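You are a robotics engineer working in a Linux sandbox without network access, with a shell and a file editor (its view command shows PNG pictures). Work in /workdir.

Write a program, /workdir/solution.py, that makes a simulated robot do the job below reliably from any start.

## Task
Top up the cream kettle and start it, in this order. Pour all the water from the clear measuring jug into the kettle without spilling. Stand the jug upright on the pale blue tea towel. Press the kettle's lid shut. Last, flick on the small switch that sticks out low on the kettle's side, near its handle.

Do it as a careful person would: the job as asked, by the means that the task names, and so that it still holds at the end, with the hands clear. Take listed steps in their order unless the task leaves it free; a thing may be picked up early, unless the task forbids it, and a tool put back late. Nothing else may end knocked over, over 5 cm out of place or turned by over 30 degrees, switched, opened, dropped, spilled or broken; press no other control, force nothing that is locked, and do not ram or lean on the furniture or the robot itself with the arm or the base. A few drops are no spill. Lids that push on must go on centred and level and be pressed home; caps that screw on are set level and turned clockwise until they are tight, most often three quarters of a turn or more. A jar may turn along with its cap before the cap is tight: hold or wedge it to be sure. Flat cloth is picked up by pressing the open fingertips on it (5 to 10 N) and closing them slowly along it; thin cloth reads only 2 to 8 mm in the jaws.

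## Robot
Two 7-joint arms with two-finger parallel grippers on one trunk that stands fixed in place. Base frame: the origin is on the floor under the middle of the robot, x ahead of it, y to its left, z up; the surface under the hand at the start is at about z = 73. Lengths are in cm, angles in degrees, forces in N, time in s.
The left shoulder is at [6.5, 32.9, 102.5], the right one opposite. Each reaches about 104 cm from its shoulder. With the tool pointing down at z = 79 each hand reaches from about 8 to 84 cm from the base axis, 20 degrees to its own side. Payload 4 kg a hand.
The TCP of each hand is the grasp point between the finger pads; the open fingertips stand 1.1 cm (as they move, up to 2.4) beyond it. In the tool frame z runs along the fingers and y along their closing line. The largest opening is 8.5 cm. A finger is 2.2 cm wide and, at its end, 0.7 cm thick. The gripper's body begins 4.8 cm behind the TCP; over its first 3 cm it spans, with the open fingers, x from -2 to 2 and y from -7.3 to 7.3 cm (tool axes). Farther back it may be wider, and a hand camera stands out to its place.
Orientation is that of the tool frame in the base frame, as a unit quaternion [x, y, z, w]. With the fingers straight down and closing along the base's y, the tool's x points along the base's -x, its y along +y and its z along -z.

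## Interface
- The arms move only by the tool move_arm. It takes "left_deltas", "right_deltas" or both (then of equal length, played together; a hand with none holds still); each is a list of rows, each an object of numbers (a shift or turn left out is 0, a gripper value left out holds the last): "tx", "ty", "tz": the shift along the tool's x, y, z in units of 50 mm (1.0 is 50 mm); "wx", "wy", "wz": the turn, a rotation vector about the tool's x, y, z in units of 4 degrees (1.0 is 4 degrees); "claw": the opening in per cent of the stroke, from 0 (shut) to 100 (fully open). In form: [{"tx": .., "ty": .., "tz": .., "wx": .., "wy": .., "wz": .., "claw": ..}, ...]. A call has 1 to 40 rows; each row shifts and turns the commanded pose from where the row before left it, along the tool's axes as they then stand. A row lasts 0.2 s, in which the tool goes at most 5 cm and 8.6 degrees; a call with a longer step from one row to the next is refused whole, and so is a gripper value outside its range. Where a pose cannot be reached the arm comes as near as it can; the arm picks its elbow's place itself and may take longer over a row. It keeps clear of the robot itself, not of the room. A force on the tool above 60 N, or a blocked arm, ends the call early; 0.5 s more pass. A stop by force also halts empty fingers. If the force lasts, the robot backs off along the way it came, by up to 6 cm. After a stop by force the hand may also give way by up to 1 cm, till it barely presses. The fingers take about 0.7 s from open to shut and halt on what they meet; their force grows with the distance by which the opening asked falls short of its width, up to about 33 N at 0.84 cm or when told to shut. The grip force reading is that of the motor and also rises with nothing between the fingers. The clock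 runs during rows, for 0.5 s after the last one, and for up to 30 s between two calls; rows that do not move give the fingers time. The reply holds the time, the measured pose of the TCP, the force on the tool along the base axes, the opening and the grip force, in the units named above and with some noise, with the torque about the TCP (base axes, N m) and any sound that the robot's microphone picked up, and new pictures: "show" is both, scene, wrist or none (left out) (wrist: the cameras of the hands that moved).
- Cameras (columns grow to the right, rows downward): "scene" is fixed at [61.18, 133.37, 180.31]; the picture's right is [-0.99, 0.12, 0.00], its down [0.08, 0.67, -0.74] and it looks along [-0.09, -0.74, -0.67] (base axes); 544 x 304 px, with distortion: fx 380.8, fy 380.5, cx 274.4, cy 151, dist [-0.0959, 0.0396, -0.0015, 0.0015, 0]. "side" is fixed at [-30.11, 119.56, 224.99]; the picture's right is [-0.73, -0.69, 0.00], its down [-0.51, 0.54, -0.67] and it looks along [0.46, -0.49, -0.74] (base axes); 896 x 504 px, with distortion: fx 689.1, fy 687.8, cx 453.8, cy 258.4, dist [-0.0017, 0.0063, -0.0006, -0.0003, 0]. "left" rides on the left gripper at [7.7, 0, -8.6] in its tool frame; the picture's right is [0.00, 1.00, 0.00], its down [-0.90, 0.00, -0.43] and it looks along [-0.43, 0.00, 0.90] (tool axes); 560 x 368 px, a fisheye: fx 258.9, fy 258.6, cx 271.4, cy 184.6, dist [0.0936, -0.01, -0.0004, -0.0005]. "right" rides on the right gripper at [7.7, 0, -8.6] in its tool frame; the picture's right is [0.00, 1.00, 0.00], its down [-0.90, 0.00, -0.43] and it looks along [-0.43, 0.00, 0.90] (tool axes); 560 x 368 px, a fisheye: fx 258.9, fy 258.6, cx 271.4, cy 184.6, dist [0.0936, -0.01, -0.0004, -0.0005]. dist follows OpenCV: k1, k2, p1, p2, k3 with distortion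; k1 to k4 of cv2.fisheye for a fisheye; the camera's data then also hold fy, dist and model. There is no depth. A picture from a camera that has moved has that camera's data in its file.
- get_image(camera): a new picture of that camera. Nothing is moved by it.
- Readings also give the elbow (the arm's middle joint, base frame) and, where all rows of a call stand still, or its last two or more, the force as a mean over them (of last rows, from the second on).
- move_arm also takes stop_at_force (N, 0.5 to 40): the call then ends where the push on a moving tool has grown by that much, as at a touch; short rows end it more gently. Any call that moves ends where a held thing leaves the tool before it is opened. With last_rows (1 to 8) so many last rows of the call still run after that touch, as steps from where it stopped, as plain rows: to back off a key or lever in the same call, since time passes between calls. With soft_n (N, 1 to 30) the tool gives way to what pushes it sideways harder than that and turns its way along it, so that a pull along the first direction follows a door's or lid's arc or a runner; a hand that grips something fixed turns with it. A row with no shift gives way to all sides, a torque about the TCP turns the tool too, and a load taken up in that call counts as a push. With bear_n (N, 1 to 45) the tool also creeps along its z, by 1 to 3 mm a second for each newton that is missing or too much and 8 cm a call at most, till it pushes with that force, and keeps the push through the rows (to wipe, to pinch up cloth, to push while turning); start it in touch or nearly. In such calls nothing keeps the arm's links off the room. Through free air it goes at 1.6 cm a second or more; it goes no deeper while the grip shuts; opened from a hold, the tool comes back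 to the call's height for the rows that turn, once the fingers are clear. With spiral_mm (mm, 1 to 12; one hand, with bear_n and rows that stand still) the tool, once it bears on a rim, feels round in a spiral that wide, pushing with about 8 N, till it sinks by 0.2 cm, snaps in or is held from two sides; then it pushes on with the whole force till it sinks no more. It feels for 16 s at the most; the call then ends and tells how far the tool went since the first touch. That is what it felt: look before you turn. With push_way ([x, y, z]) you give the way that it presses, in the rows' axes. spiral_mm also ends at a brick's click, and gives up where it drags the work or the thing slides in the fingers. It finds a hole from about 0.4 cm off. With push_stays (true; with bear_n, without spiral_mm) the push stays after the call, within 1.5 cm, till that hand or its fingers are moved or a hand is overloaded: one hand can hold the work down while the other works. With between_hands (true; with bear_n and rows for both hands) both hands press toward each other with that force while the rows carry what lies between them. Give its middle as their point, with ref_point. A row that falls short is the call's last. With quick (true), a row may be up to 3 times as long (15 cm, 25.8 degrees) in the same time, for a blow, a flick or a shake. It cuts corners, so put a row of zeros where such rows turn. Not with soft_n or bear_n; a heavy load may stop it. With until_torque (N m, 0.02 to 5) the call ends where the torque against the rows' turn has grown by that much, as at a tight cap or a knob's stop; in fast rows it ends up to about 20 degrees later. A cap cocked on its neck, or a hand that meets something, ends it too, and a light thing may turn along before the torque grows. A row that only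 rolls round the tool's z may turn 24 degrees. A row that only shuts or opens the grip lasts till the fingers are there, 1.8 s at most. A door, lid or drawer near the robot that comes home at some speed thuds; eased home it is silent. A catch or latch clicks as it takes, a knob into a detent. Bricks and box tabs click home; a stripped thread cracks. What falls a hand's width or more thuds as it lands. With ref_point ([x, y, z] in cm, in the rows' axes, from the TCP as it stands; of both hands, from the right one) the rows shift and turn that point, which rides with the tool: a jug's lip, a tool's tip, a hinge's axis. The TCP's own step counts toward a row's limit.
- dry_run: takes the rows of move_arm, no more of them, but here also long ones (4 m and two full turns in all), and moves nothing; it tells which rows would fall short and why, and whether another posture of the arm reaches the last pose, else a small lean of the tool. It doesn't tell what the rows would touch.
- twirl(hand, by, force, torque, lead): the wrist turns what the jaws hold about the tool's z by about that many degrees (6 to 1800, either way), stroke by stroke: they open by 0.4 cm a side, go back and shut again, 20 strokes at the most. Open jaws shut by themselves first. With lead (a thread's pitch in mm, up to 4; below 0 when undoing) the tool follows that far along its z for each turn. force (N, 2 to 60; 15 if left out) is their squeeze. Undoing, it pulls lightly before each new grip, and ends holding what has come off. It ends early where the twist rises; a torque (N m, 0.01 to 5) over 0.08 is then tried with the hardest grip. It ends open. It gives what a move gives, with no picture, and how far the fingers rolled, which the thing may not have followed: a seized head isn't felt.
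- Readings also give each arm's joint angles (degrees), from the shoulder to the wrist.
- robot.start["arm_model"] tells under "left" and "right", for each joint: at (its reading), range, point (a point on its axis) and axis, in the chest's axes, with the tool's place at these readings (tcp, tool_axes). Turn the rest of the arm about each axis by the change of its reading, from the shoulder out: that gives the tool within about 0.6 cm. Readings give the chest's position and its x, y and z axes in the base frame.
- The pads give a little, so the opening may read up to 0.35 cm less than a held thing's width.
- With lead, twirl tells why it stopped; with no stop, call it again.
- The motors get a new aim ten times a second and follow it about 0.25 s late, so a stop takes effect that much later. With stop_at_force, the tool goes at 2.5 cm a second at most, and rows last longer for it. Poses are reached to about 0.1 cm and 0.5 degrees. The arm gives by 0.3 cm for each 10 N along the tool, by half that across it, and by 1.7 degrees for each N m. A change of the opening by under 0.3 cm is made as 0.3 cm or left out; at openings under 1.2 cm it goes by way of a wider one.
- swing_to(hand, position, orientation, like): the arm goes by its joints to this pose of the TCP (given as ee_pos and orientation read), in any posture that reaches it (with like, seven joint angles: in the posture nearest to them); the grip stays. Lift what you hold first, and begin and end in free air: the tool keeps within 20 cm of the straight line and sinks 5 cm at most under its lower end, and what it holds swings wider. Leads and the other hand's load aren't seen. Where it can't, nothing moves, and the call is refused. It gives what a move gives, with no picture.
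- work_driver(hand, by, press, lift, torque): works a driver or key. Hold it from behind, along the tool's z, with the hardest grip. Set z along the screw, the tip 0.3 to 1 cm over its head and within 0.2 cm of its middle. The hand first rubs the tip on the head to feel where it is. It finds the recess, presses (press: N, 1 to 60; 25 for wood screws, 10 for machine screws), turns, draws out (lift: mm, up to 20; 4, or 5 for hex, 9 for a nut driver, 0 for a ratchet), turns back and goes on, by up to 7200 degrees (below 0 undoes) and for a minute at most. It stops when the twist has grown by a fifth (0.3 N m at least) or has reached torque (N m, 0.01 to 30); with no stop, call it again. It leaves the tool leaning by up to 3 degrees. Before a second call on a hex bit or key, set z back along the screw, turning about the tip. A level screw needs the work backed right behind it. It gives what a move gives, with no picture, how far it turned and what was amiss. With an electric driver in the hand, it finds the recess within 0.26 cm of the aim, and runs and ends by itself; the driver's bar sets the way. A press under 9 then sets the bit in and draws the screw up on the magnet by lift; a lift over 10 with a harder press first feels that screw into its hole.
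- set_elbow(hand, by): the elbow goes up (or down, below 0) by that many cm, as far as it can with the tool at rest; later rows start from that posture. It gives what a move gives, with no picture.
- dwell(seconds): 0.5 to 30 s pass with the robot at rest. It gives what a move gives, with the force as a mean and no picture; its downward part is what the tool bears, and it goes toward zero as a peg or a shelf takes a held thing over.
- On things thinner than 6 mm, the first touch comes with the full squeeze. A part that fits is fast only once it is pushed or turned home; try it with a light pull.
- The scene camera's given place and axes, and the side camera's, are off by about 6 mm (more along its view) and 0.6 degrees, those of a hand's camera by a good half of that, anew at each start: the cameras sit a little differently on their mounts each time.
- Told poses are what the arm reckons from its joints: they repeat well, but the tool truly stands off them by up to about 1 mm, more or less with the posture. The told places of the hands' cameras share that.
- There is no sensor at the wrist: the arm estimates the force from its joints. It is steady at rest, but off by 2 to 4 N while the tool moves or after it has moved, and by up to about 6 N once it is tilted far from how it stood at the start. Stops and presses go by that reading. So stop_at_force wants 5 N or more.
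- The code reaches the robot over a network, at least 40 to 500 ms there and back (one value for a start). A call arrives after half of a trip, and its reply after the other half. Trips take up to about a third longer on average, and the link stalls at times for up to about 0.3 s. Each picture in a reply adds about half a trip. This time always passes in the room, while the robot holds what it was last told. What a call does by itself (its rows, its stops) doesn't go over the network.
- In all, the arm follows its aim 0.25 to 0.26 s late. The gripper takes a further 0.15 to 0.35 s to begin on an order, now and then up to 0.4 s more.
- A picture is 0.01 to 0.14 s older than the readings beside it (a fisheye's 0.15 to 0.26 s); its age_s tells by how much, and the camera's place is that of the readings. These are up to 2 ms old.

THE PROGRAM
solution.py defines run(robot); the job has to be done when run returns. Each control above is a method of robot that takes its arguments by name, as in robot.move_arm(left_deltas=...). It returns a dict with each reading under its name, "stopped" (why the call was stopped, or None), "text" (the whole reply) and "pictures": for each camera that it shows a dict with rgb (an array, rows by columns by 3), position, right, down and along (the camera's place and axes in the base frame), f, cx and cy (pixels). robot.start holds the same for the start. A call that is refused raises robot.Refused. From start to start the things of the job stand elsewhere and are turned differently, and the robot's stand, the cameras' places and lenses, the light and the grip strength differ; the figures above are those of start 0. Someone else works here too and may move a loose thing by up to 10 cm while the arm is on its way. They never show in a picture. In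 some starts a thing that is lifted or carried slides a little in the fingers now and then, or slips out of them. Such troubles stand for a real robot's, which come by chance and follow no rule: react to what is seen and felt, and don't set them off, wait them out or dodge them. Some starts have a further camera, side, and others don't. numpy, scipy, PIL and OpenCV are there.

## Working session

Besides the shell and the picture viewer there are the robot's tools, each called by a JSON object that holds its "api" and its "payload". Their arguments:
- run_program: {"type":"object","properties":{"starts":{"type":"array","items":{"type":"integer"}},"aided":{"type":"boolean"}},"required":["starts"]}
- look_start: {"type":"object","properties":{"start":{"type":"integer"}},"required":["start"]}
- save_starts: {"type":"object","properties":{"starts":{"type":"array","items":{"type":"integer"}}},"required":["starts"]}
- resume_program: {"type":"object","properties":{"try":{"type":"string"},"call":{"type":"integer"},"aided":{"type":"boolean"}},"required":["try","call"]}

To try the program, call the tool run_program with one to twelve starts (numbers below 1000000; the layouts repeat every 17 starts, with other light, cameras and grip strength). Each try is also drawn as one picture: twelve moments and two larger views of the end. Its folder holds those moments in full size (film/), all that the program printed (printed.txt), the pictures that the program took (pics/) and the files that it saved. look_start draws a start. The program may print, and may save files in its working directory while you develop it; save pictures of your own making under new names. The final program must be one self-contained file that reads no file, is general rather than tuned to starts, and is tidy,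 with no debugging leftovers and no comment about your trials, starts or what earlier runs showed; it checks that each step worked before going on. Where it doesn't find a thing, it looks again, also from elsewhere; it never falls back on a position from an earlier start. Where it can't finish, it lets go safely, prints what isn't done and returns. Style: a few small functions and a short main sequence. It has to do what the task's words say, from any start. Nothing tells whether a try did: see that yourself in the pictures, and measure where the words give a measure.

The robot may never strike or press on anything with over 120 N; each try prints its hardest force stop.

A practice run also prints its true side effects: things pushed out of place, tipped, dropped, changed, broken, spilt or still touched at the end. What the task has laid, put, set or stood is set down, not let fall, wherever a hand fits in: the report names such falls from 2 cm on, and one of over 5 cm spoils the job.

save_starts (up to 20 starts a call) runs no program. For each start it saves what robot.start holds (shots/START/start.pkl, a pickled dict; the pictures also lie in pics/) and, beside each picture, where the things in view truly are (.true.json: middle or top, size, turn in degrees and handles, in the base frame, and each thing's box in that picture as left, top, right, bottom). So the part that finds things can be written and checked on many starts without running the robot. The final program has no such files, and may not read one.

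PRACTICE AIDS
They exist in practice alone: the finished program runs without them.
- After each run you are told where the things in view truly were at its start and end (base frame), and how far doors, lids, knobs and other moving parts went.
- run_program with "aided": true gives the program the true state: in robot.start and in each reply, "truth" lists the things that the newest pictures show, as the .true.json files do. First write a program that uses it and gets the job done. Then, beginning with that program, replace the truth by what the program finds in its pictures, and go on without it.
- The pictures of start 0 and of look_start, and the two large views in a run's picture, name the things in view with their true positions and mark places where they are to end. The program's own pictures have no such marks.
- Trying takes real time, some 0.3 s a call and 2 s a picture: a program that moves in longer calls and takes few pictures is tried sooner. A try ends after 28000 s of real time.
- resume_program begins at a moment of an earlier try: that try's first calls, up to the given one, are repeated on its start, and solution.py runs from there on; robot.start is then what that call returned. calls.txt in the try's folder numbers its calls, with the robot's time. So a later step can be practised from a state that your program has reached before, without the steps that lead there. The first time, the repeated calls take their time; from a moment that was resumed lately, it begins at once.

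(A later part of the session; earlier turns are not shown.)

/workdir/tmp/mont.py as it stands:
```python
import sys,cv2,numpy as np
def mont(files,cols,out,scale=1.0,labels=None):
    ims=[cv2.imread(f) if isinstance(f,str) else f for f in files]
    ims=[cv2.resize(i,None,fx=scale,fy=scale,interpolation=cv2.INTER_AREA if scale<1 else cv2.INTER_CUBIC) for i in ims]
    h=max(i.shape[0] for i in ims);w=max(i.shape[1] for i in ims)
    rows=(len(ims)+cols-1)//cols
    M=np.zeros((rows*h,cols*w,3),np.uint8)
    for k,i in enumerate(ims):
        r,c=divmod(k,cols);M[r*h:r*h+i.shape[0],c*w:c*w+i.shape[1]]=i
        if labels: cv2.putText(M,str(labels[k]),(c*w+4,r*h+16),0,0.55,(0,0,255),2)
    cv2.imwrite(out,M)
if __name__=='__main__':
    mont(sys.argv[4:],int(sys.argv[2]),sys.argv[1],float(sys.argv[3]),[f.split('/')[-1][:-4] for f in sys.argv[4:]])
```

{"api": "run_program", "payload": {"starts": [0,2,5], "aided": true}}

```text
start 0: the program ran to its end; ended at 94 s after 39 calls; force stops 0; side effects: jug is still touched; picture: runs/007_start0/film.png
truly, at the start (base frame, cm): measuring jug middle [46.5, 61.5, 80.2], turned -166.0 degrees; kettle middle [67.0, 50.6, 84.4], turned -90.0 degrees; tea towel middle [44.9, -25.1, 73.1], its own corners [[57.8, -7.1, 73.1], [28.0, -12.1, 73.1], [32.5, -42.1, 73.1], [62.3, -37.1, 73.1]], 100% lying open; kettle lid middle [67.1, 48.4, 100.2], turned to 82.0 degrees (shut 0.0, open 82.0); kettle switch middle [57.4, 48.2, 76.8], turned to 0.0 degrees (shut 0.0, open 14.0); flask cup middle [75.0, 20.0, 96.2], turned -90.0 degrees
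truly, at the end (base frame, cm): measuring jug middle [46.1, -24.2, 99.0], turned 34.0 degrees; kettle middle [67.0, 50.6, 84.4], turned -90.0 degrees; tea towel middle [44.9, -25.1, 73.1], its own corners [[57.8, -7.1, 73.1], [28.0, -12.1, 73.1], [32.5, -42.1, 73.1], [62.3, -37.1, 73.1]], 100% lying open; kettle lid middle [67.1, 48.4, 100.2], turned to 82.0 degrees (shut 0.0, open 82.0); kettle switch middle [57.4, 48.2, 76.8], turned to 0.0 degrees (shut 0.0, open 14.0)
truly, parts that move: kettle lid turns from 0 (shut) to 82 (open) degrees: 82 at the start, 82 to 82 on the way, 82 at the end; kettle switch turns from 0 (shut) to 14 (open) degrees: 0 at the start, 0 to 0 on the way, 0 at the end
towel: t  q [-61, 11, -33, 69, 6, 101, 176] gap 8.51 F [-1.0, -0.8, 0.3]
kettle1: t  q [-33, 16, 2, 85, -30, 53, 54] gap 8.51 F [1.4, -2.1, -2.3]
kettle2: t  q [15, 6, 1, 112, 69, 49, -100] gap 8.51 F [0.7, -0.2, -0.9]
jug1: t  q [-28, 10, 9, 86, -2, 64, 2] gap 8.51 F [-0.1, -3.1, -2.7]
turn 0
hover: t  q [14, 20, 3, 96, 39, 88, -125] gap 8.51 F [-0.9, -0.6, -1.2]
off [0. 0.]
ready: t  q [16, 52, 10, 115, 60, 64, -167] gap 3.46 F [-1.5, 1.0, 0.6]
in: t  q [12, 56, 13, 118, 66, 58, -170] gap 3.46 F [-0.8, -0.7, 0.2]
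shut: t  q [12, 56, 13, 117, 66, 58, -169] gap 0.96 F [-1.8, -0.1, -1.8] inhand handle [ 9.5 -0.1  8. ] centre [ 1.5 -0.   7.3] tilt 0
[0.33, 0.4, -0.37]
lifted: t  q [12, 51, 13, 118, 65, 60, -166] gap 0.99 F [-1.4, 0.0, -5.4] inhand handle [ 9.4 -0.   8. ] centre [ 1.4 -0.   7.2] tilt 0
high: t  q [14, 14, 14, 98, 59, 91, -116] gap 0.99 F [-1.1, 1.1, -4.4] inhand handle [ 9.5 -0.1  8. ] centre [ 1.5 -0.1  7.2] tilt 0
look: t  q [20, -33, 24, 132, 65, 23, -61] gap 0.99 F [1.0, -0.3, -5.1] inhand handle [ 9.4 -0.1  8. ] centre [ 1.4 -0.   7.2] tilt 0
pour0: t  q [86, -55, 83, 86, 62, 33, -10] gap 0.99 F [-0.1, -1.0, -5.9] inhand handle [ 9.5 -0.   7.9] centre [ 1.5 -0.   7.2] tilt 0
pour35: t  q [90, -50, 98, 107, 130, 29, -52] gap 0.99 F [0.4, -0.4, -6.1] inhand handle [ 9.5 -0.1  8. ] centre [ 1.5 -0.1  7.2] tilt 35
pour70: t  q [103, -48, 104, 119, 152, 58, -49] gap 0.96 F [0.0, -1.3, -5.5] inhand handle [ 9.5 -0.   8. ] centre [ 1.5 -0.   7.3] tilt 70
pour105: t  q [126, -44, 120, 126, 161, 85, -34] gap 0.96 F [0.9, 0.3, -1.7] inhand handle [ 9.4 -0.1  8. ] centre [ 1.4 -0.1  7.3] tilt 105
poured: t  q [86, -53, 86, 86, 58, 31, -8] gap 0.96 F [1.2, 0.7, -3.3] inhand handle [ 9.4 -0.1  8. ] centre [ 1.4 -0.1  7.3] tilt 0
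towel2: t  q [-61, 11, -33, 69, 6, 101, 176] gap 8.51 F [-1.0, -0.8, 0.3]
over_towel: t  q [175, -30, 112, 94, 67, 15, -46] gap 0.96 F [0.4, -2.5, -1.1] inhand handle [ 9.5 -0.   8. ] centre [ 1.4 -0.1  7.2] tilt 0
TROUBLE Trouble('the left hand missed its pose by 15.5 cm and 0 degrees')

start 2: the program ran to its end; ended at 179 s after 84 calls; force stops 0; side effects: jug tipped; picture: runs/007_start2/film.png
truly, at the start (base frame, cm): measuring jug middle [54.4, 61.9, 80.2], turned 33.0 degrees; kettle middle [77.0, 50.6, 84.4], turned -90.0 degrees; tea towel middle [54.9, -25.1, 73.1], its own corners [[67.8, -7.1, 73.1], [38.0, -12.1, 73.1], [42.5, -42.2, 73.1], [72.3, -37.1, 73.1]], 100% lying open; kettle lid middle [77.1, 48.4, 100.2], turned to 82.0 degrees (shut 0.0, open 82.0); kettle switch middle [67.4, 48.2, 76.8], turned to 0.0 degrees (shut 0.0, open 14.0); mug middle [47.0, 16.4, 77.7], turned -140.0 degrees
truly, at the end (base frame, cm): measuring jug middle [71.2, -22.3, 77.9], turned -23.0 degrees; kettle middle [77.0, 50.6, 84.4], turned -90.0 degrees; tea towel middle [55.9, -22.8, 73.1], its own corners [[69.0, -5.0, 73.1], [39.4, -9.5, 73.1], [43.2, -39.7, 73.1], [73.1, -35.0, 73.1]], 100% lying open; kettle lid middle [77.1, 53.4, 94.5], turned to -0.0 degrees (shut 0.0, open 82.0); kettle switch middle [67.5, 48.3, 75.8], turned to 14.0 degrees (shut 0.0, open 14.0); mug middle [50.0, 33.5, 77.7], turned 180.0 degrees; flask cup middle [85.0, 20.0, 96.2], turned -90.0 degrees; mug middle [65.0, 23.4, 77.7], turned -100.0 degrees; kettle base middle [77.0, 53.8, 74.1], turned -90.0 degrees; mug middle [47.0, 16.4, 77.7], turned -140.0 degrees; vacuum flask middle [85.0, 20.0, 85.6], turned -90.0 degrees
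truly, parts that move: kettle lid turns from 0 (shut) to 82 (open) degrees: 82 at the start, -0 to 82 on the way, -0 at the end; kettle switch turns from 0 (shut) to 14 (open) degrees: 0 at the start, 0 to 14 on the way, 14 at the end; floor fan vanes turns from 0 (shut) to 180 (open) degrees: 0 at the start, 0 to 0 on the way, 0 at the end
q [-74, 55, -15, 103, -89, 50, 152] gap 1.0 F [-0.9, -1.0, -3.7] inhand handle [ 9.5 -0.   7.9] centre [ 1.4 -0.   7.2] tilt 1
high: t  q [-71, 23, -10, 84, -66, 66, 95] gap 1.0 F [-2.2, -2.4, -4.3] inhand handle [9.4 0.2 6.9] centre [ 1.3 -0.1  6.1] tilt 5
look: t  q [-55, -12, -24, 122, -78, 17, 78] gap 1.0 F [-1.5, -1.7, -2.6] inhand handle [9.4 0.2 7. ] centre [ 1.3 -0.1  6.1] tilt 7
pour0: t  q [-47, 33, -10, 69, -55, 32, 67] gap 1.0 F [-1.6, -1.1, -2.8] inhand handle [9.3 0.1 6.9] centre [ 1.3 -0.2  6.1] tilt 7
pour35: t  q [-62, 42, -49, 88, -45, -15, 108] gap 0.95 F [-2.8, -1.4, -2.9] inhand handle [9.4 0.1 7. ] centre [ 1.4 -0.2  6.3] tilt 36
pour70: t  q [-49, 40, -44, 99, -30, -44, 117] gap 0.95 F [-3.9, -0.4, -2.2] inhand handle [ 9.4 -0.1  6.9] centre [ 1.4 -0.4  6.2] tilt 70
pour105: t  q [-30, 42, -33, 104, -25, -70, 137] gap 0.95 F [-2.7, -1.8, 0.2] inhand handle [ 9.6 -0.1  6.8] centre [ 1.5 -0.3  6.1] tilt 105
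poured: t  q [-45, 33, -6, 68, -57, 34, 68] gap 1.0 F [-2.1, -2.3, -1.5] inhand handle [ 9.3 -0.2  6.6] centre [ 1.2 -0.3  5.9] tilt 12
towel2: t  q [-61, 11, -33, 70, 6, 101, 175] gap 8.52 F [-0.4, 1.8, -0.8]
over_towel: t  q [32, 25, -9, 80, -39, 14, 43] gap 1.0 F [-0.7, -1.5, -0.5] inhand handle [ 9.2 -0.1  6.5] centre [ 1.2 -0.3  5.6] tilt 18
low: t  q [8, 69, -51, 99, -10, -37, 55] gap 1.0 F [-0.9, -1.8, -0.2] inhand handle [ 9.3 -0.2  6.5] centre [ 1.2 -0.3  5.6] tilt 18
towel3: t  q [-61, 11, -33, 70, 6, 101, 175] gap 8.52 F [-0.4, 1.8, -0.8]
touch True 1.7677839771999402
down: t  q [8, 71, -51, 98, -8, -37, 54] gap 1.0 F [-1.2, -0.8, 0.0] inhand handle [ 9.3 -0.4  6.4] centre [1.3 0.6 5.9] tilt 12
released: t  q [3, 66, -52, 108, -8, -41, 52] gap 3.43 F [-1.4, -3.3, -1.3]
placed: t  q [38, 16, 3, 97, -27, 25, 35] gap 3.43 F [-0.6, -0.4, -0.3]
towel4: t  q [-61, 11, -33, 70, 6, 101, 175] gap 8.52 F [-0.4, 1.8, -0.8]
{'name': 'measuring jug', 'centre': [71.2, -22.3, 77.9], 'size': [17.3, 12.0, 14.5], 'yaw': -23.0, 'tilt': 86, 'foot_top_z': [68.1, 87.7], 'handles': [[77.5, -25.8, 74.2]]}
kettle3: t  q [-15, 20, 2, 79, -1, 40, 1] gap 3.43 F [-0.6, -0.5, 1.6]
['heard: click']
lid touch True 0.34153903091734605
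kettle4: t  q [-16, 20, 1, 80, -1, 40, 1] gap 0.0 F [-1.2, 0.0, -0.5]
switch_far: t  q [-10, 26, -2, 84, 8, 55, 154] gap 0.0 F [-1.4, 0.6, -0.7]
switch_near: t  q [-11, 39, 0, 86, 9, 40, 154] gap 0.0 F [-2.2, 0.4, -0.9]
switch False ['heard: click']
switch_on: t  q [-11, 38, -1, 87, 10, 39, 154] gap 0.0 F [-1.2, 0.8, -1.3]

start 5: the program ran to its end; ended at 138 s after 51 calls; force stops 0; side effects: jug is still touched; picture: runs/007_start5/film.png
truly, at the start (base frame, cm): measuring jug middle [38.9, 54.9, 80.2], turned -136.0 degrees; kettle middle [72.0, 50.6, 84.4], turned -90.0 degrees; tea towel middle [49.9, -25.1, 73.1], its own corners [[62.8, -7.1, 73.1], [33.0, -12.1, 73.1], [37.5, -42.2, 73.1], [67.3, -37.1, 73.1]], 100% lying open; kettle lid middle [72.1, 48.4, 100.2], turned to 82.0 degrees (shut 0.0, open 82.0); kettle switch middle [62.4, 48.2, 76.8], turned to 0.0 degrees (shut 0.0, open 14.0); mug middle [41.1, 30.0, 77.7], turned 180.0 degrees; mug middle [38.0, 13.0, 77.7], turned -140.0 degrees; flask cup middle [80.0, 20.0, 96.2], turned -90.0 degrees
truly, at the end (base frame, cm): measuring jug middle [51.0, -24.1, 95.5], turned 38.0 degrees; kettle middle [72.0, 50.6, 84.4], turned -90.0 degrees; tea towel middle [49.9, -25.1, 73.1], its own corners [[62.8, -7.1, 73.1], [33.0, -12.1, 73.1], [37.5, -42.2, 73.1], [67.3, -37.1, 73.1]], 100% lying open; kettle lid middle [72.1, 48.4, 100.2], turned to 82.0 degrees (shut 0.0, open 82.0); kettle switch middle [62.4, 48.2, 76.8], turned to 0.0 degrees (shut 0.0, open 14.0); mug middle [38.0, 13.0, 77.7], turned -140.0 degrees; flask cup middle [80.0, 20.0, 96.2], turned -90.0 degrees; mug middle [56.1, 20.0, 77.7], turned -100.0 degrees
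truly, parts that move: kettle lid turns from 0 (shut) to 82 (open) degrees: 82 at the start, 82 to 82 on the way, 82 at the end; kettle switch turns from 0 (shut) to 14 (open) degrees: 0 at the start, 0 to 0 on the way, 0 at the end
towel: t  q [-63, 11, -34, 70, 6, 101, 175] gap 8.51 F [0.0, 1.1, 1.0]
kettle1: t  q [-32, 22, -1, 76, -28, 54, 50] gap 8.51 F [-1.6, 0.1, -0.6]
kettle2: t  q [67, 22, 75, 108, 37, 26, -72] gap 8.51 F [0.9, 0.4, 0.1]
jug1: t  q [66, -29, 65, 102, 39, 75, -39] gap 8.51 F [0.7, -0.1, 0.6]
turn -30
pinch_hi: t  q [-20, 2, 12, 105, 0, 73, -12] gap 8.51 F [-0.9, -0.1, 0.4]
pinch_lo: t  q [-21, 12, 12, 121, -3, 48, -9] gap 5.92 F [-0.1, -0.6, 0.0]
pinch gap 2.2
hover: t  q [24, 13, 0, 106, 34, 93, -136] gap 5.96 F [-0.2, -1.1, 2.2]
off [0.1 0. ]
ready: t  q [32, 52, 15, 127, 50, 57, -173] gap 3.43 F [0.1, -2.2, 1.5]
in: t  q [36, 59, 29, 131, 52, 41, -171] gap 3.43 F [-0.5, -2.4, 0.6]
shut: t  q [39, 60, 35, 130, 47, 38, -164] gap 0.97 F [-1.7, -1.5, 0.9] inhand handle [9.5 0.1 8. ] centre [1.4 0.1 7.3] tilt 0
[0.01, 0.03, -0.13]
lifted: t  q [44, 58, 42, 132, 42, 38, -156] gap 0.97 F [-0.7, -2.0, -4.9] inhand handle [9.4 0.  8. ] centre [1.4 0.1 7.3] tilt 0
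high: t  q [64, 5, 54, 110, 55, 97, -122] gap 0.97 F [-1.0, -0.9, -3.6] inhand handle [ 9.4 -0.   8. ] centre [1.4 0.  7.2] tilt 0
look: t  q [64, -42, 42, 129, 88, 52, -78] gap 0.97 F [-0.2, 2.0, -4.7] inhand handle [9.5 0.  8. ] centre [1.4 0.1 7.3] tilt 0
pour0: t  q [97, -64, 75, 79, 79, 44, -16] gap 0.97 F [-2.1, -0.8, -5.7] inhand handle [ 9.6 -0.   7.9] centre [1.5 0.  7.2] tilt 0
pour35: t  q [97, -62, 90, 99, 125, 41, -36] gap 0.97 F [-1.4, 1.3, -4.1] inhand handle [ 9.5 -0.   7.9] centre [1.5 0.1 7.2] tilt 35
pour70: t  q [108, -58, 98, 111, 150, 62, -36] gap 0.97 F [-0.7, -0.4, -4.7] inhand handle [9.4 0.2 7.9] centre [ 1.4 -0.2  7.1] tilt 70
pour105: t  q [127, -53, 114, 116, 162, 84, -23] gap 0.97 F [-1.2, 0.6, -1.4] inhand handle [9.5 0.1 7.9] centre [ 1.5 -0.2  7.3] tilt 104
poured: t  q [96, -63, 77, 79, 77, 43, -15] gap 0.97 F [0.1, 1.5, -2.3] inhand handle [9.5 0.2 7.8] centre [ 1.5 -0.1  7.2] tilt 0
towel2: t  q [-63, 11, -34, 70, 6, 101, 175] gap 8.51 F [0.0, 1.1, 1.0]
over_towel: t  q [174, -47, 92, 88, 91, 36, -53] gap 0.97 F [-1.2, 2.7, -3.6] inhand handle [9.5 0.2 7.5] centre [ 1.5 -0.1  6.8] tilt 1
TROUBLE Trouble('the left hand missed its pose by 12.3 cm and 1 degrees')
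```

```bash
cd /workdir && cat dev/p1_core.py
```

```text
"""Pour the measuring jug into the kettle, stand it on the towel, shut the lid, switch on.

Lengths are in cm and angles in degrees; poses are 4 x 4 matrices in the base frame.
The frames of the jug and of the kettle lie on the table under their axis, x toward the handle.
"""
import cv2
import numpy as np
from scipy import ndimage, optimize, signal, spatial
from scipy.spatial.transform import Rotation

X, Y, Z = np.eye(3)
TABLE = 73.0


class Trouble(Exception):
    """A step did not work out."""


# ---------------------------------------------------------------- geometry

def unit(v):
    return np.asarray(v, float) / np.linalg.norm(v, axis=-1, keepdims=True)


def heading(angle):
    a = np.radians(angle)
    return np.stack([np.cos(a), np.sin(a), 0 * a], -1)


def azimuth(v):
    return np.degrees(np.arctan2(v[1], v[0]))


def wrap(angle):
    return (angle + 180) % 360 - 180


def pose(place=(0, 0, 0), turn=(0, 0, 0)):
    """The pose with this origin and this rotation vector."""
    T = np.eye(4)
    T[:3, :3] = Rotation.from_rotvec(turn, degrees=True).as_matrix()
    T[:3, 3] = place
    return T


def turn_of(T):
    return Rotation.from_matrix(T[:3, :3]).as_rotvec(degrees=True)


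def apply(T, points):
    return np.asarray(points, float) @ T[:3, :3].T + T[:3, 3]


def raised(T, by):
    return pose(Z * by) @ T


def backed(T, by):
    return T @ pose(-Z * by)


def pointing(place, course, pitch, roll=0):
    """A tool pose that points along a course, pitched down; with no roll the camera is on top."""
    return pose(place, Z * course) @ pose(turn=Y * (90 + pitch)) @ pose(turn=Z * (180 + roll))


def apart(A, B):
    """The distance and the angle between two poses."""
    return np.linalg.norm(A[:3, 3] - B[:3, 3]), np.linalg.norm(turn_of(np.linalg.inv(A) @ B))


def eased(steps):
    """Fractions of a way that starts and ends gently, its longest step 1 / steps."""
    n = max(1, int(np.ceil(steps * np.pi / 2)))
    return (1 - np.cos(np.pi * np.arange(1, n + 1) / n)) / 2


def line(A, B, cm=4.5, degrees=8.0):
    distance, angle = apart(A, B)
    shift, turn = B[:3, 3] - A[:3, 3], turn_of(np.linalg.inv(A) @ B)
    return [pose(shift * u) @ A @ pose(turn=turn * u) for u in eased(max(distance / cm, angle / degrees))]


# ---------------------------------------------------------------- the arms

SHOULDER = np.array([6.0, 33.0, 102.5])
UPPER_ARM, FOREARM, HAND = 42.1, 31.4, 31.0
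FINGERTIP = 2.4
CAMERA_PLACE, CAMERA_DIP = np.array([7.7, 0, -8.6]), 25.5


def wrist_of(T):
    return apply(T, -Z * HAND) - SHOULDER


def posture(T):
    """The left arm's joint angles for a tool pose, with the elbow up and the wrist little wound."""
    wrist = wrist_of(T)
    span = np.clip(np.linalg.norm(wrist), 15, UPPER_ARM + FOREARM - 0.1)
    rise = np.arccos((UPPER_ARM ** 2 + span ** 2 - FOREARM ** 2) / (2 * UPPER_ARM * span))
    q2 = np.degrees(np.arccos(unit(wrist)[2]) - rise)
    q4 = np.degrees(np.arccos((span ** 2 - UPPER_ARM ** 2 - FOREARM ** 2) / (2 * UPPER_ARM * FOREARM)))
    M = pose(turn=-Y * (q2 + q4)) @ pose(turn=-Z * azimuth(wrist)) @ T @ pose(turn=Z * 180)
    q5, q6, q7 = azimuth(M[:, 2]), np.degrees(np.arccos(np.clip(M[2, 2], -1, 1))), 180 - azimuth(M[2])
    wrists = wrap(np.array([[q5, q6, q7], [q5 + 180, -q6, q7 + 180]]))
    return np.r_[-azimuth(wrist), q2, 0, q4, min(wrists, key=lambda w: abs(w[0]) + 0.5 * abs(w[2]))]


def slack(path):
    """Roughly how many cm the left arm has to spare at the worst of these tool poses."""
    def spare(T):
        wrist = wrist_of(T)
        span = np.linalg.norm(wrist)
        return min(span - 25.5, 72 - span, (115 - abs(posture(T)[5])) / 3, 53 - wrist[1], wrist[0] + 6)
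    return min(map(spare, path))


def sweep(A, B, cm=3.0, degrees=5.0):
    """A way for the left hand that leads the wrist round the shoulder instead of past it."""
    a, b = wrist_of(A), wrist_of(B)
    ends = np.array([[np.hypot(*w[:2]), azimuth(w), w[2]] for w in (a, b)])
    turn = turn_of(B @ np.linalg.inv(A))

    def at(u):
        radius, angle, height = ends[0] + u * (ends[1] - ends[0])
        T = pose(turn=turn * u) @ A
        T[:3, 3] = SHOULDER + radius * heading(angle) + height * Z + HAND * T[:3, 2]
        return T
    longest = max(apart(at(u), at(u + 0.1))[0] for u in np.arange(0, 1, 0.1))
    return [at(u) for u in eased(max(10 * longest / cm, np.linalg.norm(turn) / degrees))]


class Arm:
    """One arm: moves it along lists of tool poses and keeps its latest readings."""

    def __init__(self, robot, side):
        self.robot, self.side = robot, side
        self.read(robot.start)
        self.aim = self.pose

    def read(self, reply):
        self.reply = reply
        self.pose = pose(reply[self.side + "_ee_pos"],
                         Rotation.from_quat(reply[self.side + "_orientation"]).as_rotvec(degrees=True))
        self.gap = reply[self.side + "_finger_gap"]

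    def rows(self, path, claw=None):
        steps = [np.linalg.inv(A) @ B for A, B in zip([self.aim] + path, path)]
        rows = [dict(zip(("tx", "ty", "tz", "wx", "wy", "wz"), np.r_[S[:3, 3] / 5, turn_of(S) / 4].tolist()))
                for S in steps]
        return rows if claw is None else [dict(row, claw=claw) for row in rows]

    def feel(self, path, claw=None, **options):
        """Follow the path and tell whether something stopped the hand on its way."""
        for first in range(0, len(path), 40):
            part = path[first:first + 40]
            self.read(self.robot.move_arm(**{self.side + "_deltas": self.rows(part, claw)}, **options))
            self.aim = self.pose if self.reply["stopped"] else part[-1]
            if self.reply["stopped"]:
                return True
        return False

    def follow(self, path, claw=None, **options):
        if self.feel(path, claw, **options):
            raise Trouble(self.reply["stopped"])
        self.check_arrival()

    def check_arrival(self):
        distance, angle = apart(self.pose, self.aim)
        if distance > 1.0 or angle > 3.5:
            self.aim = self.pose
            raise Trouble(f"the {self.side} hand missed its pose by {distance:.1f} cm and {angle:.0f} degrees")

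    def go(self, T, cm=4.5, degrees=8.0, **options):
        self.follow(line(self.aim, T, cm, degrees), **options)

    def grip(self, claw):
        self.feel([self.aim] * 6, claw)

    def swing(self, T, like=None):
        """Go by the joints, through free air, to a pose."""
        like = posture(T) if like is None else like
        quaternion = Rotation.from_matrix(T[:3, :3]).as_quat()
        self.read(self.robot.swing_to(hand=self.side, position=T[:3, 3].tolist(),
                                      orientation=quaternion.tolist(), like=list(map(float, like))))
        self.aim = T
        self.check_arrival()

    def picture(self):
        return self.robot.get_image(camera=self.side)["pictures"][self.side]


def viewpoint(target, course, dip, distance):
    """The tool pose whose camera looks at a target from this distance."""
    T = pointing(target, course, dip - CAMERA_DIP)
    sight = heading(course) * np.cos(np.radians(dip)) - Z * np.sin(np.radians(dip))
    return pose(-sight * distance) @ T @ pose(-CAMERA_PLACE)
```

```bash
cd /workdir && cat dev/aided_steps.py && cat dev/base.py | head -150 && cat dev/tools.py && ls runs
```

```text
import pickle
LOG = []
def note(tag, arm, cam=None):
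    r = arm.robot.get_image(camera=cam or arm.side)
    pic = r["pictures"][cam or arm.side]
    th = {}
    for t in r.get("truth", []): th.setdefault(t["name"], t)
    LOG.append(dict(tag=tag, pic=pic, truth=th, tool=arm.pose.copy(), gap=arm.gap))
    s = f"{tag}: t {r['t'] if 't' in r else ''} q {np.round(arm.reply[arm.side+'_joint angles']).astype(int).tolist()} gap {arm.gap} F {arm.reply[arm.side+'_ft_force']}"
    j = th.get("measuring jug")
    if j and arm.side == 'left' and arm.gap < 1.5 and arm.gap > 0.3:
        inv = np.linalg.inv(arm.pose @ np.linalg.inv(HOLD))
        s += f" inhand handle {apply(inv, j['handles'][0]).round(1)} centre {apply(inv, j['centre']).round(1)} tilt {j['tilt']}"
    print(s)
    return th
def frame(t, off):
    c = np.array(t["centre"]) - off * heading(t["yaw"]); c[2] = TABLE
    return pose(c, Z * t["yaw"])

LIP = np.array([-7.1, 0, 14.5])
HOLD = pose([9.5, 0, 9.0], Y * 2.5) @ backed(pointing((0, 0, 0), -90, 25), 1.0)
OPEN_HOLD = pose(X * 0.5) @ HOLD
READY = backed(OPEN_HOLD, 5)
HOVER = viewpoint(np.array([9.5, 4, 14.5]), -90, 70, 33)
CARRY = 36.5

def travel(arm, T):
    if arm.aim[2, 3] < 111:
        up = raised(arm.aim, 112 - arm.aim[2, 3])
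        while slack([up]) < 1 and np.hypot(*wrist_of(up)[:2]) > 35:
            up = pose(-2 * heading(azimuth(wrist_of(up)))) @ up
        arm.go(raised(arm.aim, min(8, 112 - arm.aim[2, 3])))
        arm.go(up)
    above = raised(T, max(0, 112 - T[2, 3]))
    while slack([above]) < 1 and np.hypot(*wrist_of(above)[:2]) > 35:
        above = pose(-2 * heading(azimuth(wrist_of(above)))) @ above
    arm.swing(above)
    arm.go(T)

def pinch_arc(jug, by):
    arcs = [[jug @ pose(turn=Z * by * u) @ pointing([9.4, 0, 11.5], 180, 90, roll) for u in np.r_[0, eased(abs(by) / 7)]] for roll in (0, 180)]
    return min(arcs, key=lambda arc: max(abs(posture(T)[6]) for T in arc))

def best_turn(jug):
    def cost(by):
        end = jug @ pose(turn=Z * by)
        spare = slack([end @ HOVER, end @ READY, raised(end @ READY, 6), end @ HOLD, raised(end @ HOLD, 8), raised(end @ HOLD, CARRY)])
        if by:
            arc = pinch_arc(jug, by)
            spare = min(spare, slack(arc), (170 - max(abs(posture(T)[6]) for T in arc)) / 3)
        return abs(by) / 30 + (1 if by else 0) + 4 * max(0, (5 if by else 2) - spare)
    return min(range(-180, 181, 10), key=cost)

def pouring(kettle, course, tilt):
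    height = np.interp(tilt, [0, 20, 30, 40, 50, 60, 80], [CARRY + LIP[2] - 21.2, 19, 12.5, 8.5, 6, 4.5, 2.5])
    lip = apply(kettle, [-1.5, 0, 21.2 + height])
    return pose(lip, Z * (course + 180)) @ pose(turn=-Y * tilt) @ pose(-LIP)

def steps(robot):
    left, right = Arm(robot, "left"), Arm(robot, "right")
    th = {}
    for t in robot.start["truth"]: th.setdefault(t["name"], t)
    for c, p in robot.start["pictures"].items(): LOG.append(dict(tag="start_" + c, pic=p, truth=th, tool=left.pose, gap=8.5))
    right.go(pointing([36, -55, 119], -35, 90, 180))
    note("towel", right)
    jug, kettle = frame(th["measuring jug"], 1.5), frame(th["kettle"], 3.2)
    towel = np.array(th["tea towel"]["centre"])
    mouth = apply(kettle, Z * 21.2)
    az = azimuth(mouth - SHOULDER)
    travel(left, viewpoint(mouth, az - 25, 78, 30)); note("kettle1", left)
    left.go(viewpoint(mouth, az + 25, 58, 35)); note("kettle2", left)
    rim = apply(jug, Z * 14.4)
    left.go(viewpoint(rim, azimuth(rim - SHOULDER), 95, 35)); t = note("jug1", left)
    jug = frame(t["measuring jug"], 1.5)
    for attempt in range(4):
        by = best_turn(jug); print("turn", by)
        if by:
            arc = pinch_arc(jug, by)
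            travel(left, raised(arc[0], 20)); t = note("pinch_hi", left)
            left.go(raised(arc[0], 7), claw=70); t = note("pinch_lo", left)
            if "measuring jug" in t and apart(jug, frame(t["measuring jug"], 1.5))[0] > 0.7:
                print("MOVED"); jug = frame(t["measuring jug"], 1.5); left.go(raised(left.aim, 15)); continue
            left.go(arc[0]); left.grip(0); print("pinch gap", left.gap)
            left.follow(arc[1:]); left.grip(70); left.go(raised(left.aim, 10))
            jug = jug @ pose(turn=Z * by)
        travel(left, jug @ HOVER); t = note("hover", left)
        seen = frame(t["measuring jug"], 1.5); print("off", np.round(apart(seen, jug), 1))
        if apart(seen, jug)[0] > 2: print("MOVED"); jug = seen; continue
        jug = seen
        left.go(jug @ READY, claw=40); t = note("ready", left)
        seen = frame(t["measuring jug"], 1.5)
        if apart(seen, jug)[0] > 1: print("MOVED"); jug = seen; left.go(raised(left.aim, 20)); continue
        left.go(jug @ OPEN_HOLD, cm=2); note("in", left)
        left.feel(line(left.aim, jug @ HOLD, 0.2) + [jug @ HOLD] * 4, 0); note("shut", left); print(left.reply["left_torque"])
        break
    left.go(raised(left.aim, 3), cm=1); note("lifted", left)
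    left.go(raised(left.aim, CARRY - 3), cm=3); note("high", left)
    look = pose(mouth * [1, 1, 0] - 24 * heading(az) + Z * (TABLE + CARRY), Z * (az + 90)) @ pose(-X * 7) @ HOLD
    left.follow(sweep(left.aim, look)); t = note("look", left)
    kettle = frame(t["kettle"], 3.2)
    course = azimuth(kettle[:, 0]) + 8
    P = lambda tilts: [pouring(kettle, course, a) @ HOLD for a in tilts]
    left.follow(sweep(left.aim, P([0])[0])); note("pour0", left)
    left.follow(P(35 * eased(35 / 2.5))); note("pour35", left)
    left.follow(P(np.arange(36, 71.0))); note("pour70", left)
    left.follow(P(list(np.arange(71, 106.0)) + [105] * 5)); note("pour105", left)
    left.follow(P(105 - 105 * eased(105 / 4))); note("poured", left)
    t = note("towel2", right)
    towel = np.array(t["tea towel"]["centre"])
    goal = pose([*towel[:2], TABLE + 0.3], Z * (azimuth(towel - SHOULDER) + 90))
    left.follow(sweep(left.aim, raised(goal, CARRY) @ HOLD, 4, 7)); note("over_towel", left)
    left.go(raised(goal, 3) @ HOLD); note("low", left); note("towel3", right)
    hit = left.feel(line(left.aim, raised(goal, -1.5) @ HOLD, 0.4), stop_at_force=6); print("touch", hit, left.pose[2, 3] - (goal @ HOLD)[2, 3])
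    note("down", left)
    T = left.aim @ np.linalg.inv(HOLD)
    left.follow(line(left.aim, T @ OPEN_HOLD, 0.2) + [T @ OPEN_HOLD] * 3, 40)
    left.go(T @ READY, cm=2); note("released", left)
    left.go(T @ HOVER); t = note("placed", left); note("towel4", right); print(t.get("measuring jug"))
    # lid
    travel(left, viewpoint(mouth, az, 75, 32)); t = note("kettle3", left)
    kettle = frame(t["kettle"], 3.2)
    def touch(angle, off):
        p = apply(kettle @ pose([6.2, 0, 21.5], Y * angle), [-7.45, 0, 2.6 + off])
        return pointing(p, az, 60) @ pose([0.5, 0, -FINGERTIP])
    left.go(raised(touch(82, 3), 8), claw=0); left.go(touch(82, 3))
    left.follow([touch(82, 2), touch(82, 1.2)] + [touch(a, 1.2) for a in np.arange(79, 0, -4)] + [touch(0, 1.2)]); print([l for l in left.reply["text"].split("\n") if "heard" in l])
    hit = left.feel(line(left.aim, touch(0, -1.5), 0.4), stop_at_force=10); print("lid touch", hit, left.pose[2, 3] - touch(0, 0)[2, 3])
    left.go(raised(left.aim, 6))
    left.go(viewpoint(mouth, az, 75, 32)); t = note("kettle4", left)
    kettle = frame(t["kettle"], 3.2)
    out = azimuth(kettle[:, 0]) - 60
    S = backed(pointing(apply(kettle, 11.3 * heading(-60) + Z * 4.2), out + 180, 73, 180), FINGERTIP)
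    travel(left, backed(S, 22)); note("switch_far", left)
    left.go(backed(raised(S, 1.5), 7)); note("switch_near", left)
    left.go(raised(S, 1.5))
    hit = left.feel(line(left.aim, raised(S, -1.3), 0.4), stop_at_force=8); print("switch", hit, [l for l in left.reply["text"].split("\n") if "heard" in l])
    left.go(raised(S, 1.5)); left.go(backed(raised(S, 1.5), 7)); note("switch_on", left)
    left.go(backed(S, 30))

def run(robot):
    try:
        steps(robot)
    except (Trouble, robot.Refused, KeyError) as e:
        print("TROUBLE", repr(e))
    pickle.dump(LOG, open("log.pkl", "wb"))
import numpy as np, cv2, pickle, json, time
from scipy.spatial.transform import Rotation as Rot

def unit(v):
    v=np.asarray(v,float); return v/np.linalg.norm(v)
def rotv(axis,deg): return Rot.from_rotvec(unit(axis)*np.radians(deg)).as_matrix()
def pose(R,p):
    T=np.eye(4);T[:3,:3]=R;T[:3,3]=p;return T
def heading(deg): return np.array([np.cos(np.radians(deg)),np.sin(np.radians(deg)),0.])
UP=np.array([0,0,1.])

class Kin:
    def __init__(s,start,hand):
        m=start['arm_model'][hand]
        A=np.array(start['chest axes']).T; c=np.array(start['chest position'])
        s.q0=np.radians(m['at']); s.lim=np.radians(m['range'])
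        s.pt=np.array(m['point'])@A.T+c
        s.ax=np.array([unit(a) for a in m['axis']])@A.T
        s.T0=pose(Rot.from_matrix(A@np.array(m['tool_axes']).T).as_matrix(),A@np.array(m['tcp'])+c)
        s.K=[np.array([[0,-a[2],a[1]],[a[2],0,-a[0]],[-a[1],a[0],0]]) for a in s.ax]
        s.K2=[k@k for k in s.K]
    def fk(s,q):
        R=np.eye(3);p=np.zeros(3);pts=np.zeros((7,3));axs=np.zeros((7,3))
        for i in range(7):
            pts[i]=R@s.pt[i]+p;axs[i]=R@s.ax[i]
            d=q[i]-s.q0[i]
            R=R@(np.eye(3)+np.sin(d)*s.K[i]+(1-np.cos(d))*s.K2[i])
            p=pts[i]-R@s.pt[i]
        return pose(R,p)@s.T0,pts,axs
    def ik(s,T,q,iters=60,margin=0.03):
        q=np.array(q,float)
        for _ in range(iters):
            F,pts,axs=s.fk(q)
            e=np.r_[(T[:3,3]-F[:3,3])/30,Rot.from_matrix(T[:3,:3]@F[:3,:3].T).as_rotvec()]
            if np.linalg.norm(e)<1e-3: return q,True
            J=np.vstack([np.cross(axs,F[:3,3]-pts).T/30,axs.T])
            free=np.ones(7,bool)
            for _ in range(3):
                Jf=J*free
                dq=Jf.T@np.linalg.solve(Jf@Jf.T+1e-3*np.eye(6),e)
                dq*=min(1,0.4/max(1e-9,np.abs(dq).max()))
                hit=((q+dq<s.lim[:,0]+margin)&(dq<0))|((q+dq>s.lim[:,1]-margin)&(dq>0))
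                if not (hit&free).any(): break
                free&=~hit
            q=np.clip(q+dq,s.lim[:,0]+margin,s.lim[:,1]-margin)
        return q,False

CAM_P=np.array([7.7,0,-8.6]); CAM_R=np.array([[0,1,0],[-0.9025,0,-0.4307],[-0.4307,0,0.9025]]).T
def look_pose(eye,target,down_hint):
    z=unit(np.array(target,float)-eye); x=unit(np.cross(down_hint,z)); y=np.cross(z,x)
    R=np.c_[x,y,z]@CAM_R.T
    return pose(R,np.array(eye)-R@CAM_P)

def project(pic,P):
    P=np.asarray(P,float)-np.asarray(pic['position'])
    x=P@np.asarray(pic['right']);y=P@np.asarray(pic['down']);z=P@np.asarray(pic['along']);k=pic['dist']
    if pic['model']=='fisheye':
        r=np.hypot(x,y)+1e-9;th=np.arctan2(r,z);t2=th*th
        s=th*(1+t2*(k[0]+t2*(k[1]+t2*(k[2]+t2*k[3]))))/r
        u,v=x*s,y*s
    else:
        x=x/z;y=y/z;r2=x*x+y*y;s=1+r2*(k[0]+r2*(k[1]+r2*k[4]))
        u=x*s+2*k[2]*x*y+k[3]*(r2+2*x*x);v=y*s+k[2]*(r2+2*y*y)+2*k[3]*x*y
    return np.stack([pic['cx']+pic['f']*u,pic['cy']+pic['fy']*v],-1)
def rays(pic,uv):
    uv=np.asarray(uv,float);k=pic['dist']
    u=(uv[...,0]-pic['cx'])/pic['f'];v=(uv[...,1]-pic['cy'])/pic['fy']
    if pic['model']=='fisheye':
        rd=np.hypot(u,v)+1e-9;th=rd.copy()
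        for _ in range(12):
            t2=th*th;th=rd/(1+t2*(k[0]+t2*(k[1]+t2*(k[2]+t2*k[3]))))
        d=np.stack([u/rd*np.sin(th),v/rd*np.sin(th),np.cos(th)],-1)
    else:
        x,y=u.copy(),v.copy()
        for _ in range(12):
            r2=x*x+y*y;s=1+r2*(k[0]+r2*(k[1]+r2*k[4]))
            x,y=(u-2*k[2]*x*y-k[3]*(r2+2*x*x))/s,(v-k[2]*(r2+2*y*y)-2*k[3]*x*y)/s
        d=np.stack([x,y,np.ones_like(x)],-1)
    d=d@np.array([pic['right'],pic['down'],pic['along']])
    return d/np.linalg.norm(d,axis=-1,keepdims=True)

class Arm:
    def __init__(s,robot,hand):
        s.robot=robot;s.hand=hand;s.kin=Kin(robot.start,hand);s.take(robot.start);s.aim=s.T.copy()
    def take(s,r):
        s.r=r;h=s.hand
        if h+'_ee_pos' in r:
            s.T=pose(Rot.from_quat(r[h+'_orientation']).as_matrix(),r[h+'_ee_pos'])
            s.q=np.radians(r[h+'_joint angles']);s.gap=r[h+'_finger_gap'];s.force=np.array(r[h+'_ft_force']);s.torque=np.array(r[h+'_torque'])
        return r
    def rows(s,path,claw=None):
        out=[];A=s.aim
        for B in path:
            t=A[:3,:3].T@(B[:3,3]-A[:3,3])/5;w=np.degrees(Rot.from_matrix(A[:3,:3].T@B[:3,:3]).as_rotvec())/4
            row=dict(zip(('tx','ty','tz','wx','wy','wz'),map(float,np.r_[t,w])))
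            if claw is not None: row['claw']=claw
            out.append(row);A=B
        return out
    def play(s,path,claw=None,**kw):
        show=kw.pop('show',None)
        for i in range(0,len(path),40):
            part=path[i:i+40]
            if show and i+40>=len(path): kw['show']=show
            r=s.take(s.robot.move_arm(**{s.hand+'_deltas':s.rows(part,claw)},**kw))
            s.aim=part[-1].copy()
            if r['stopped']:
                s.aim=s.T.copy();break
        return r
    def go(s,T,cm=4.,deg=8.,claw=None,**kw): return s.play(line(s.aim,T,cm,deg),claw,**kw)
    def swing(s,T,like=None):
        kw={} if like is None else {'like':[float(a) for a in np.degrees(like)]}
        r=s.take(s.robot.swing_to(hand=s.hand,position=[float(a) for a in T[:3,3]],orientation=[float(a) for a in Rot.from_matrix(T[:3,:3]).as_quat()],**kw))
        s.aim=s.T.copy() if r['stopped'] else T.copy()
        return r
    def snap(s): return s.robot.get_image(camera=s.hand)['pictures'][s.hand]
def line(A,B,cm=4.,deg=8.,ease=False):
    w=Rot.from_matrix(A[:3,:3].T@B[:3,:3]).as_rotvec();d=B[:3,3]-A[:3,3]
    n=max(np.linalg.norm(d)/cm,np.degrees(np.linalg.norm(w))/deg)
    n=max(1,int(np.ceil(n*(np.pi/2 if ease else 1))))
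    u=np.arange(1,n+1)/n
    if ease: u=(1-np.cos(np.pi*u))/2
    return [pose(A[:3,:3]@Rot.from_rotvec(w*t).as_matrix(),A[:3,3]+d*t) for t in u]
import sys,json,glob,pickle,os
sys.path.insert(0,'/workdir/dev');sys.path.insert(0,'/workdir/tmp')
import numpy as np,cv2
from mont import mont
def load(p):
    p=p[:-4] if p.endswith('.png') else p
    d=json.load(open(p+'.json'));d={k:(np.array(v) if isinstance(v,list) else v) for k,v in d.items()}
    d['rgb']=cv2.imread(p+'.png')[...,::-1].copy();return d
def crop(pic,box,s,grid=True,gain=None,marks=()):
    x0,y0,x1,y1=box
    im=cv2.resize(pic['rgb'][y0:y1,x0:x1,::-1],None,fx=s,fy=s,interpolation=cv2.INTER_CUBIC)
    if gain: im=np.clip((im.astype(float)-gain[0])*255/(gain[1]-gain[0]),0,255).astype(np.uint8)
    im=im.copy()
    if grid:
        for x in range((x0+19)//20*20,x1,20):
            X=int((x-x0+.5)*s);cv2.line(im,(X,0),(X,8),(0,255,255));cv2.putText(im,str(x),(X-12,20),0,.4,(0,255,255))
        for y in range((y0+19)//20*20,y1,20):
            Y=int((y-y0+.5)*s);cv2.line(im,(0,Y),(8,Y),(0,255,255));cv2.putText(im,str(y),(10,Y+4),0,.4,(0,255,255))
    for uv,col in marks:
        for u,v in np.reshape(uv,(-1,2)):
            if np.isfinite(u+v) and abs(u)+abs(v)<1e4: cv2.circle(im,(int((u-x0+.5)*s),int((v-y0+.5)*s)),1,col,-1)
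    return im
002_start9
003_start13
004_start6
005_start6
006_start9
007_start0
007_start2
007_start5
```

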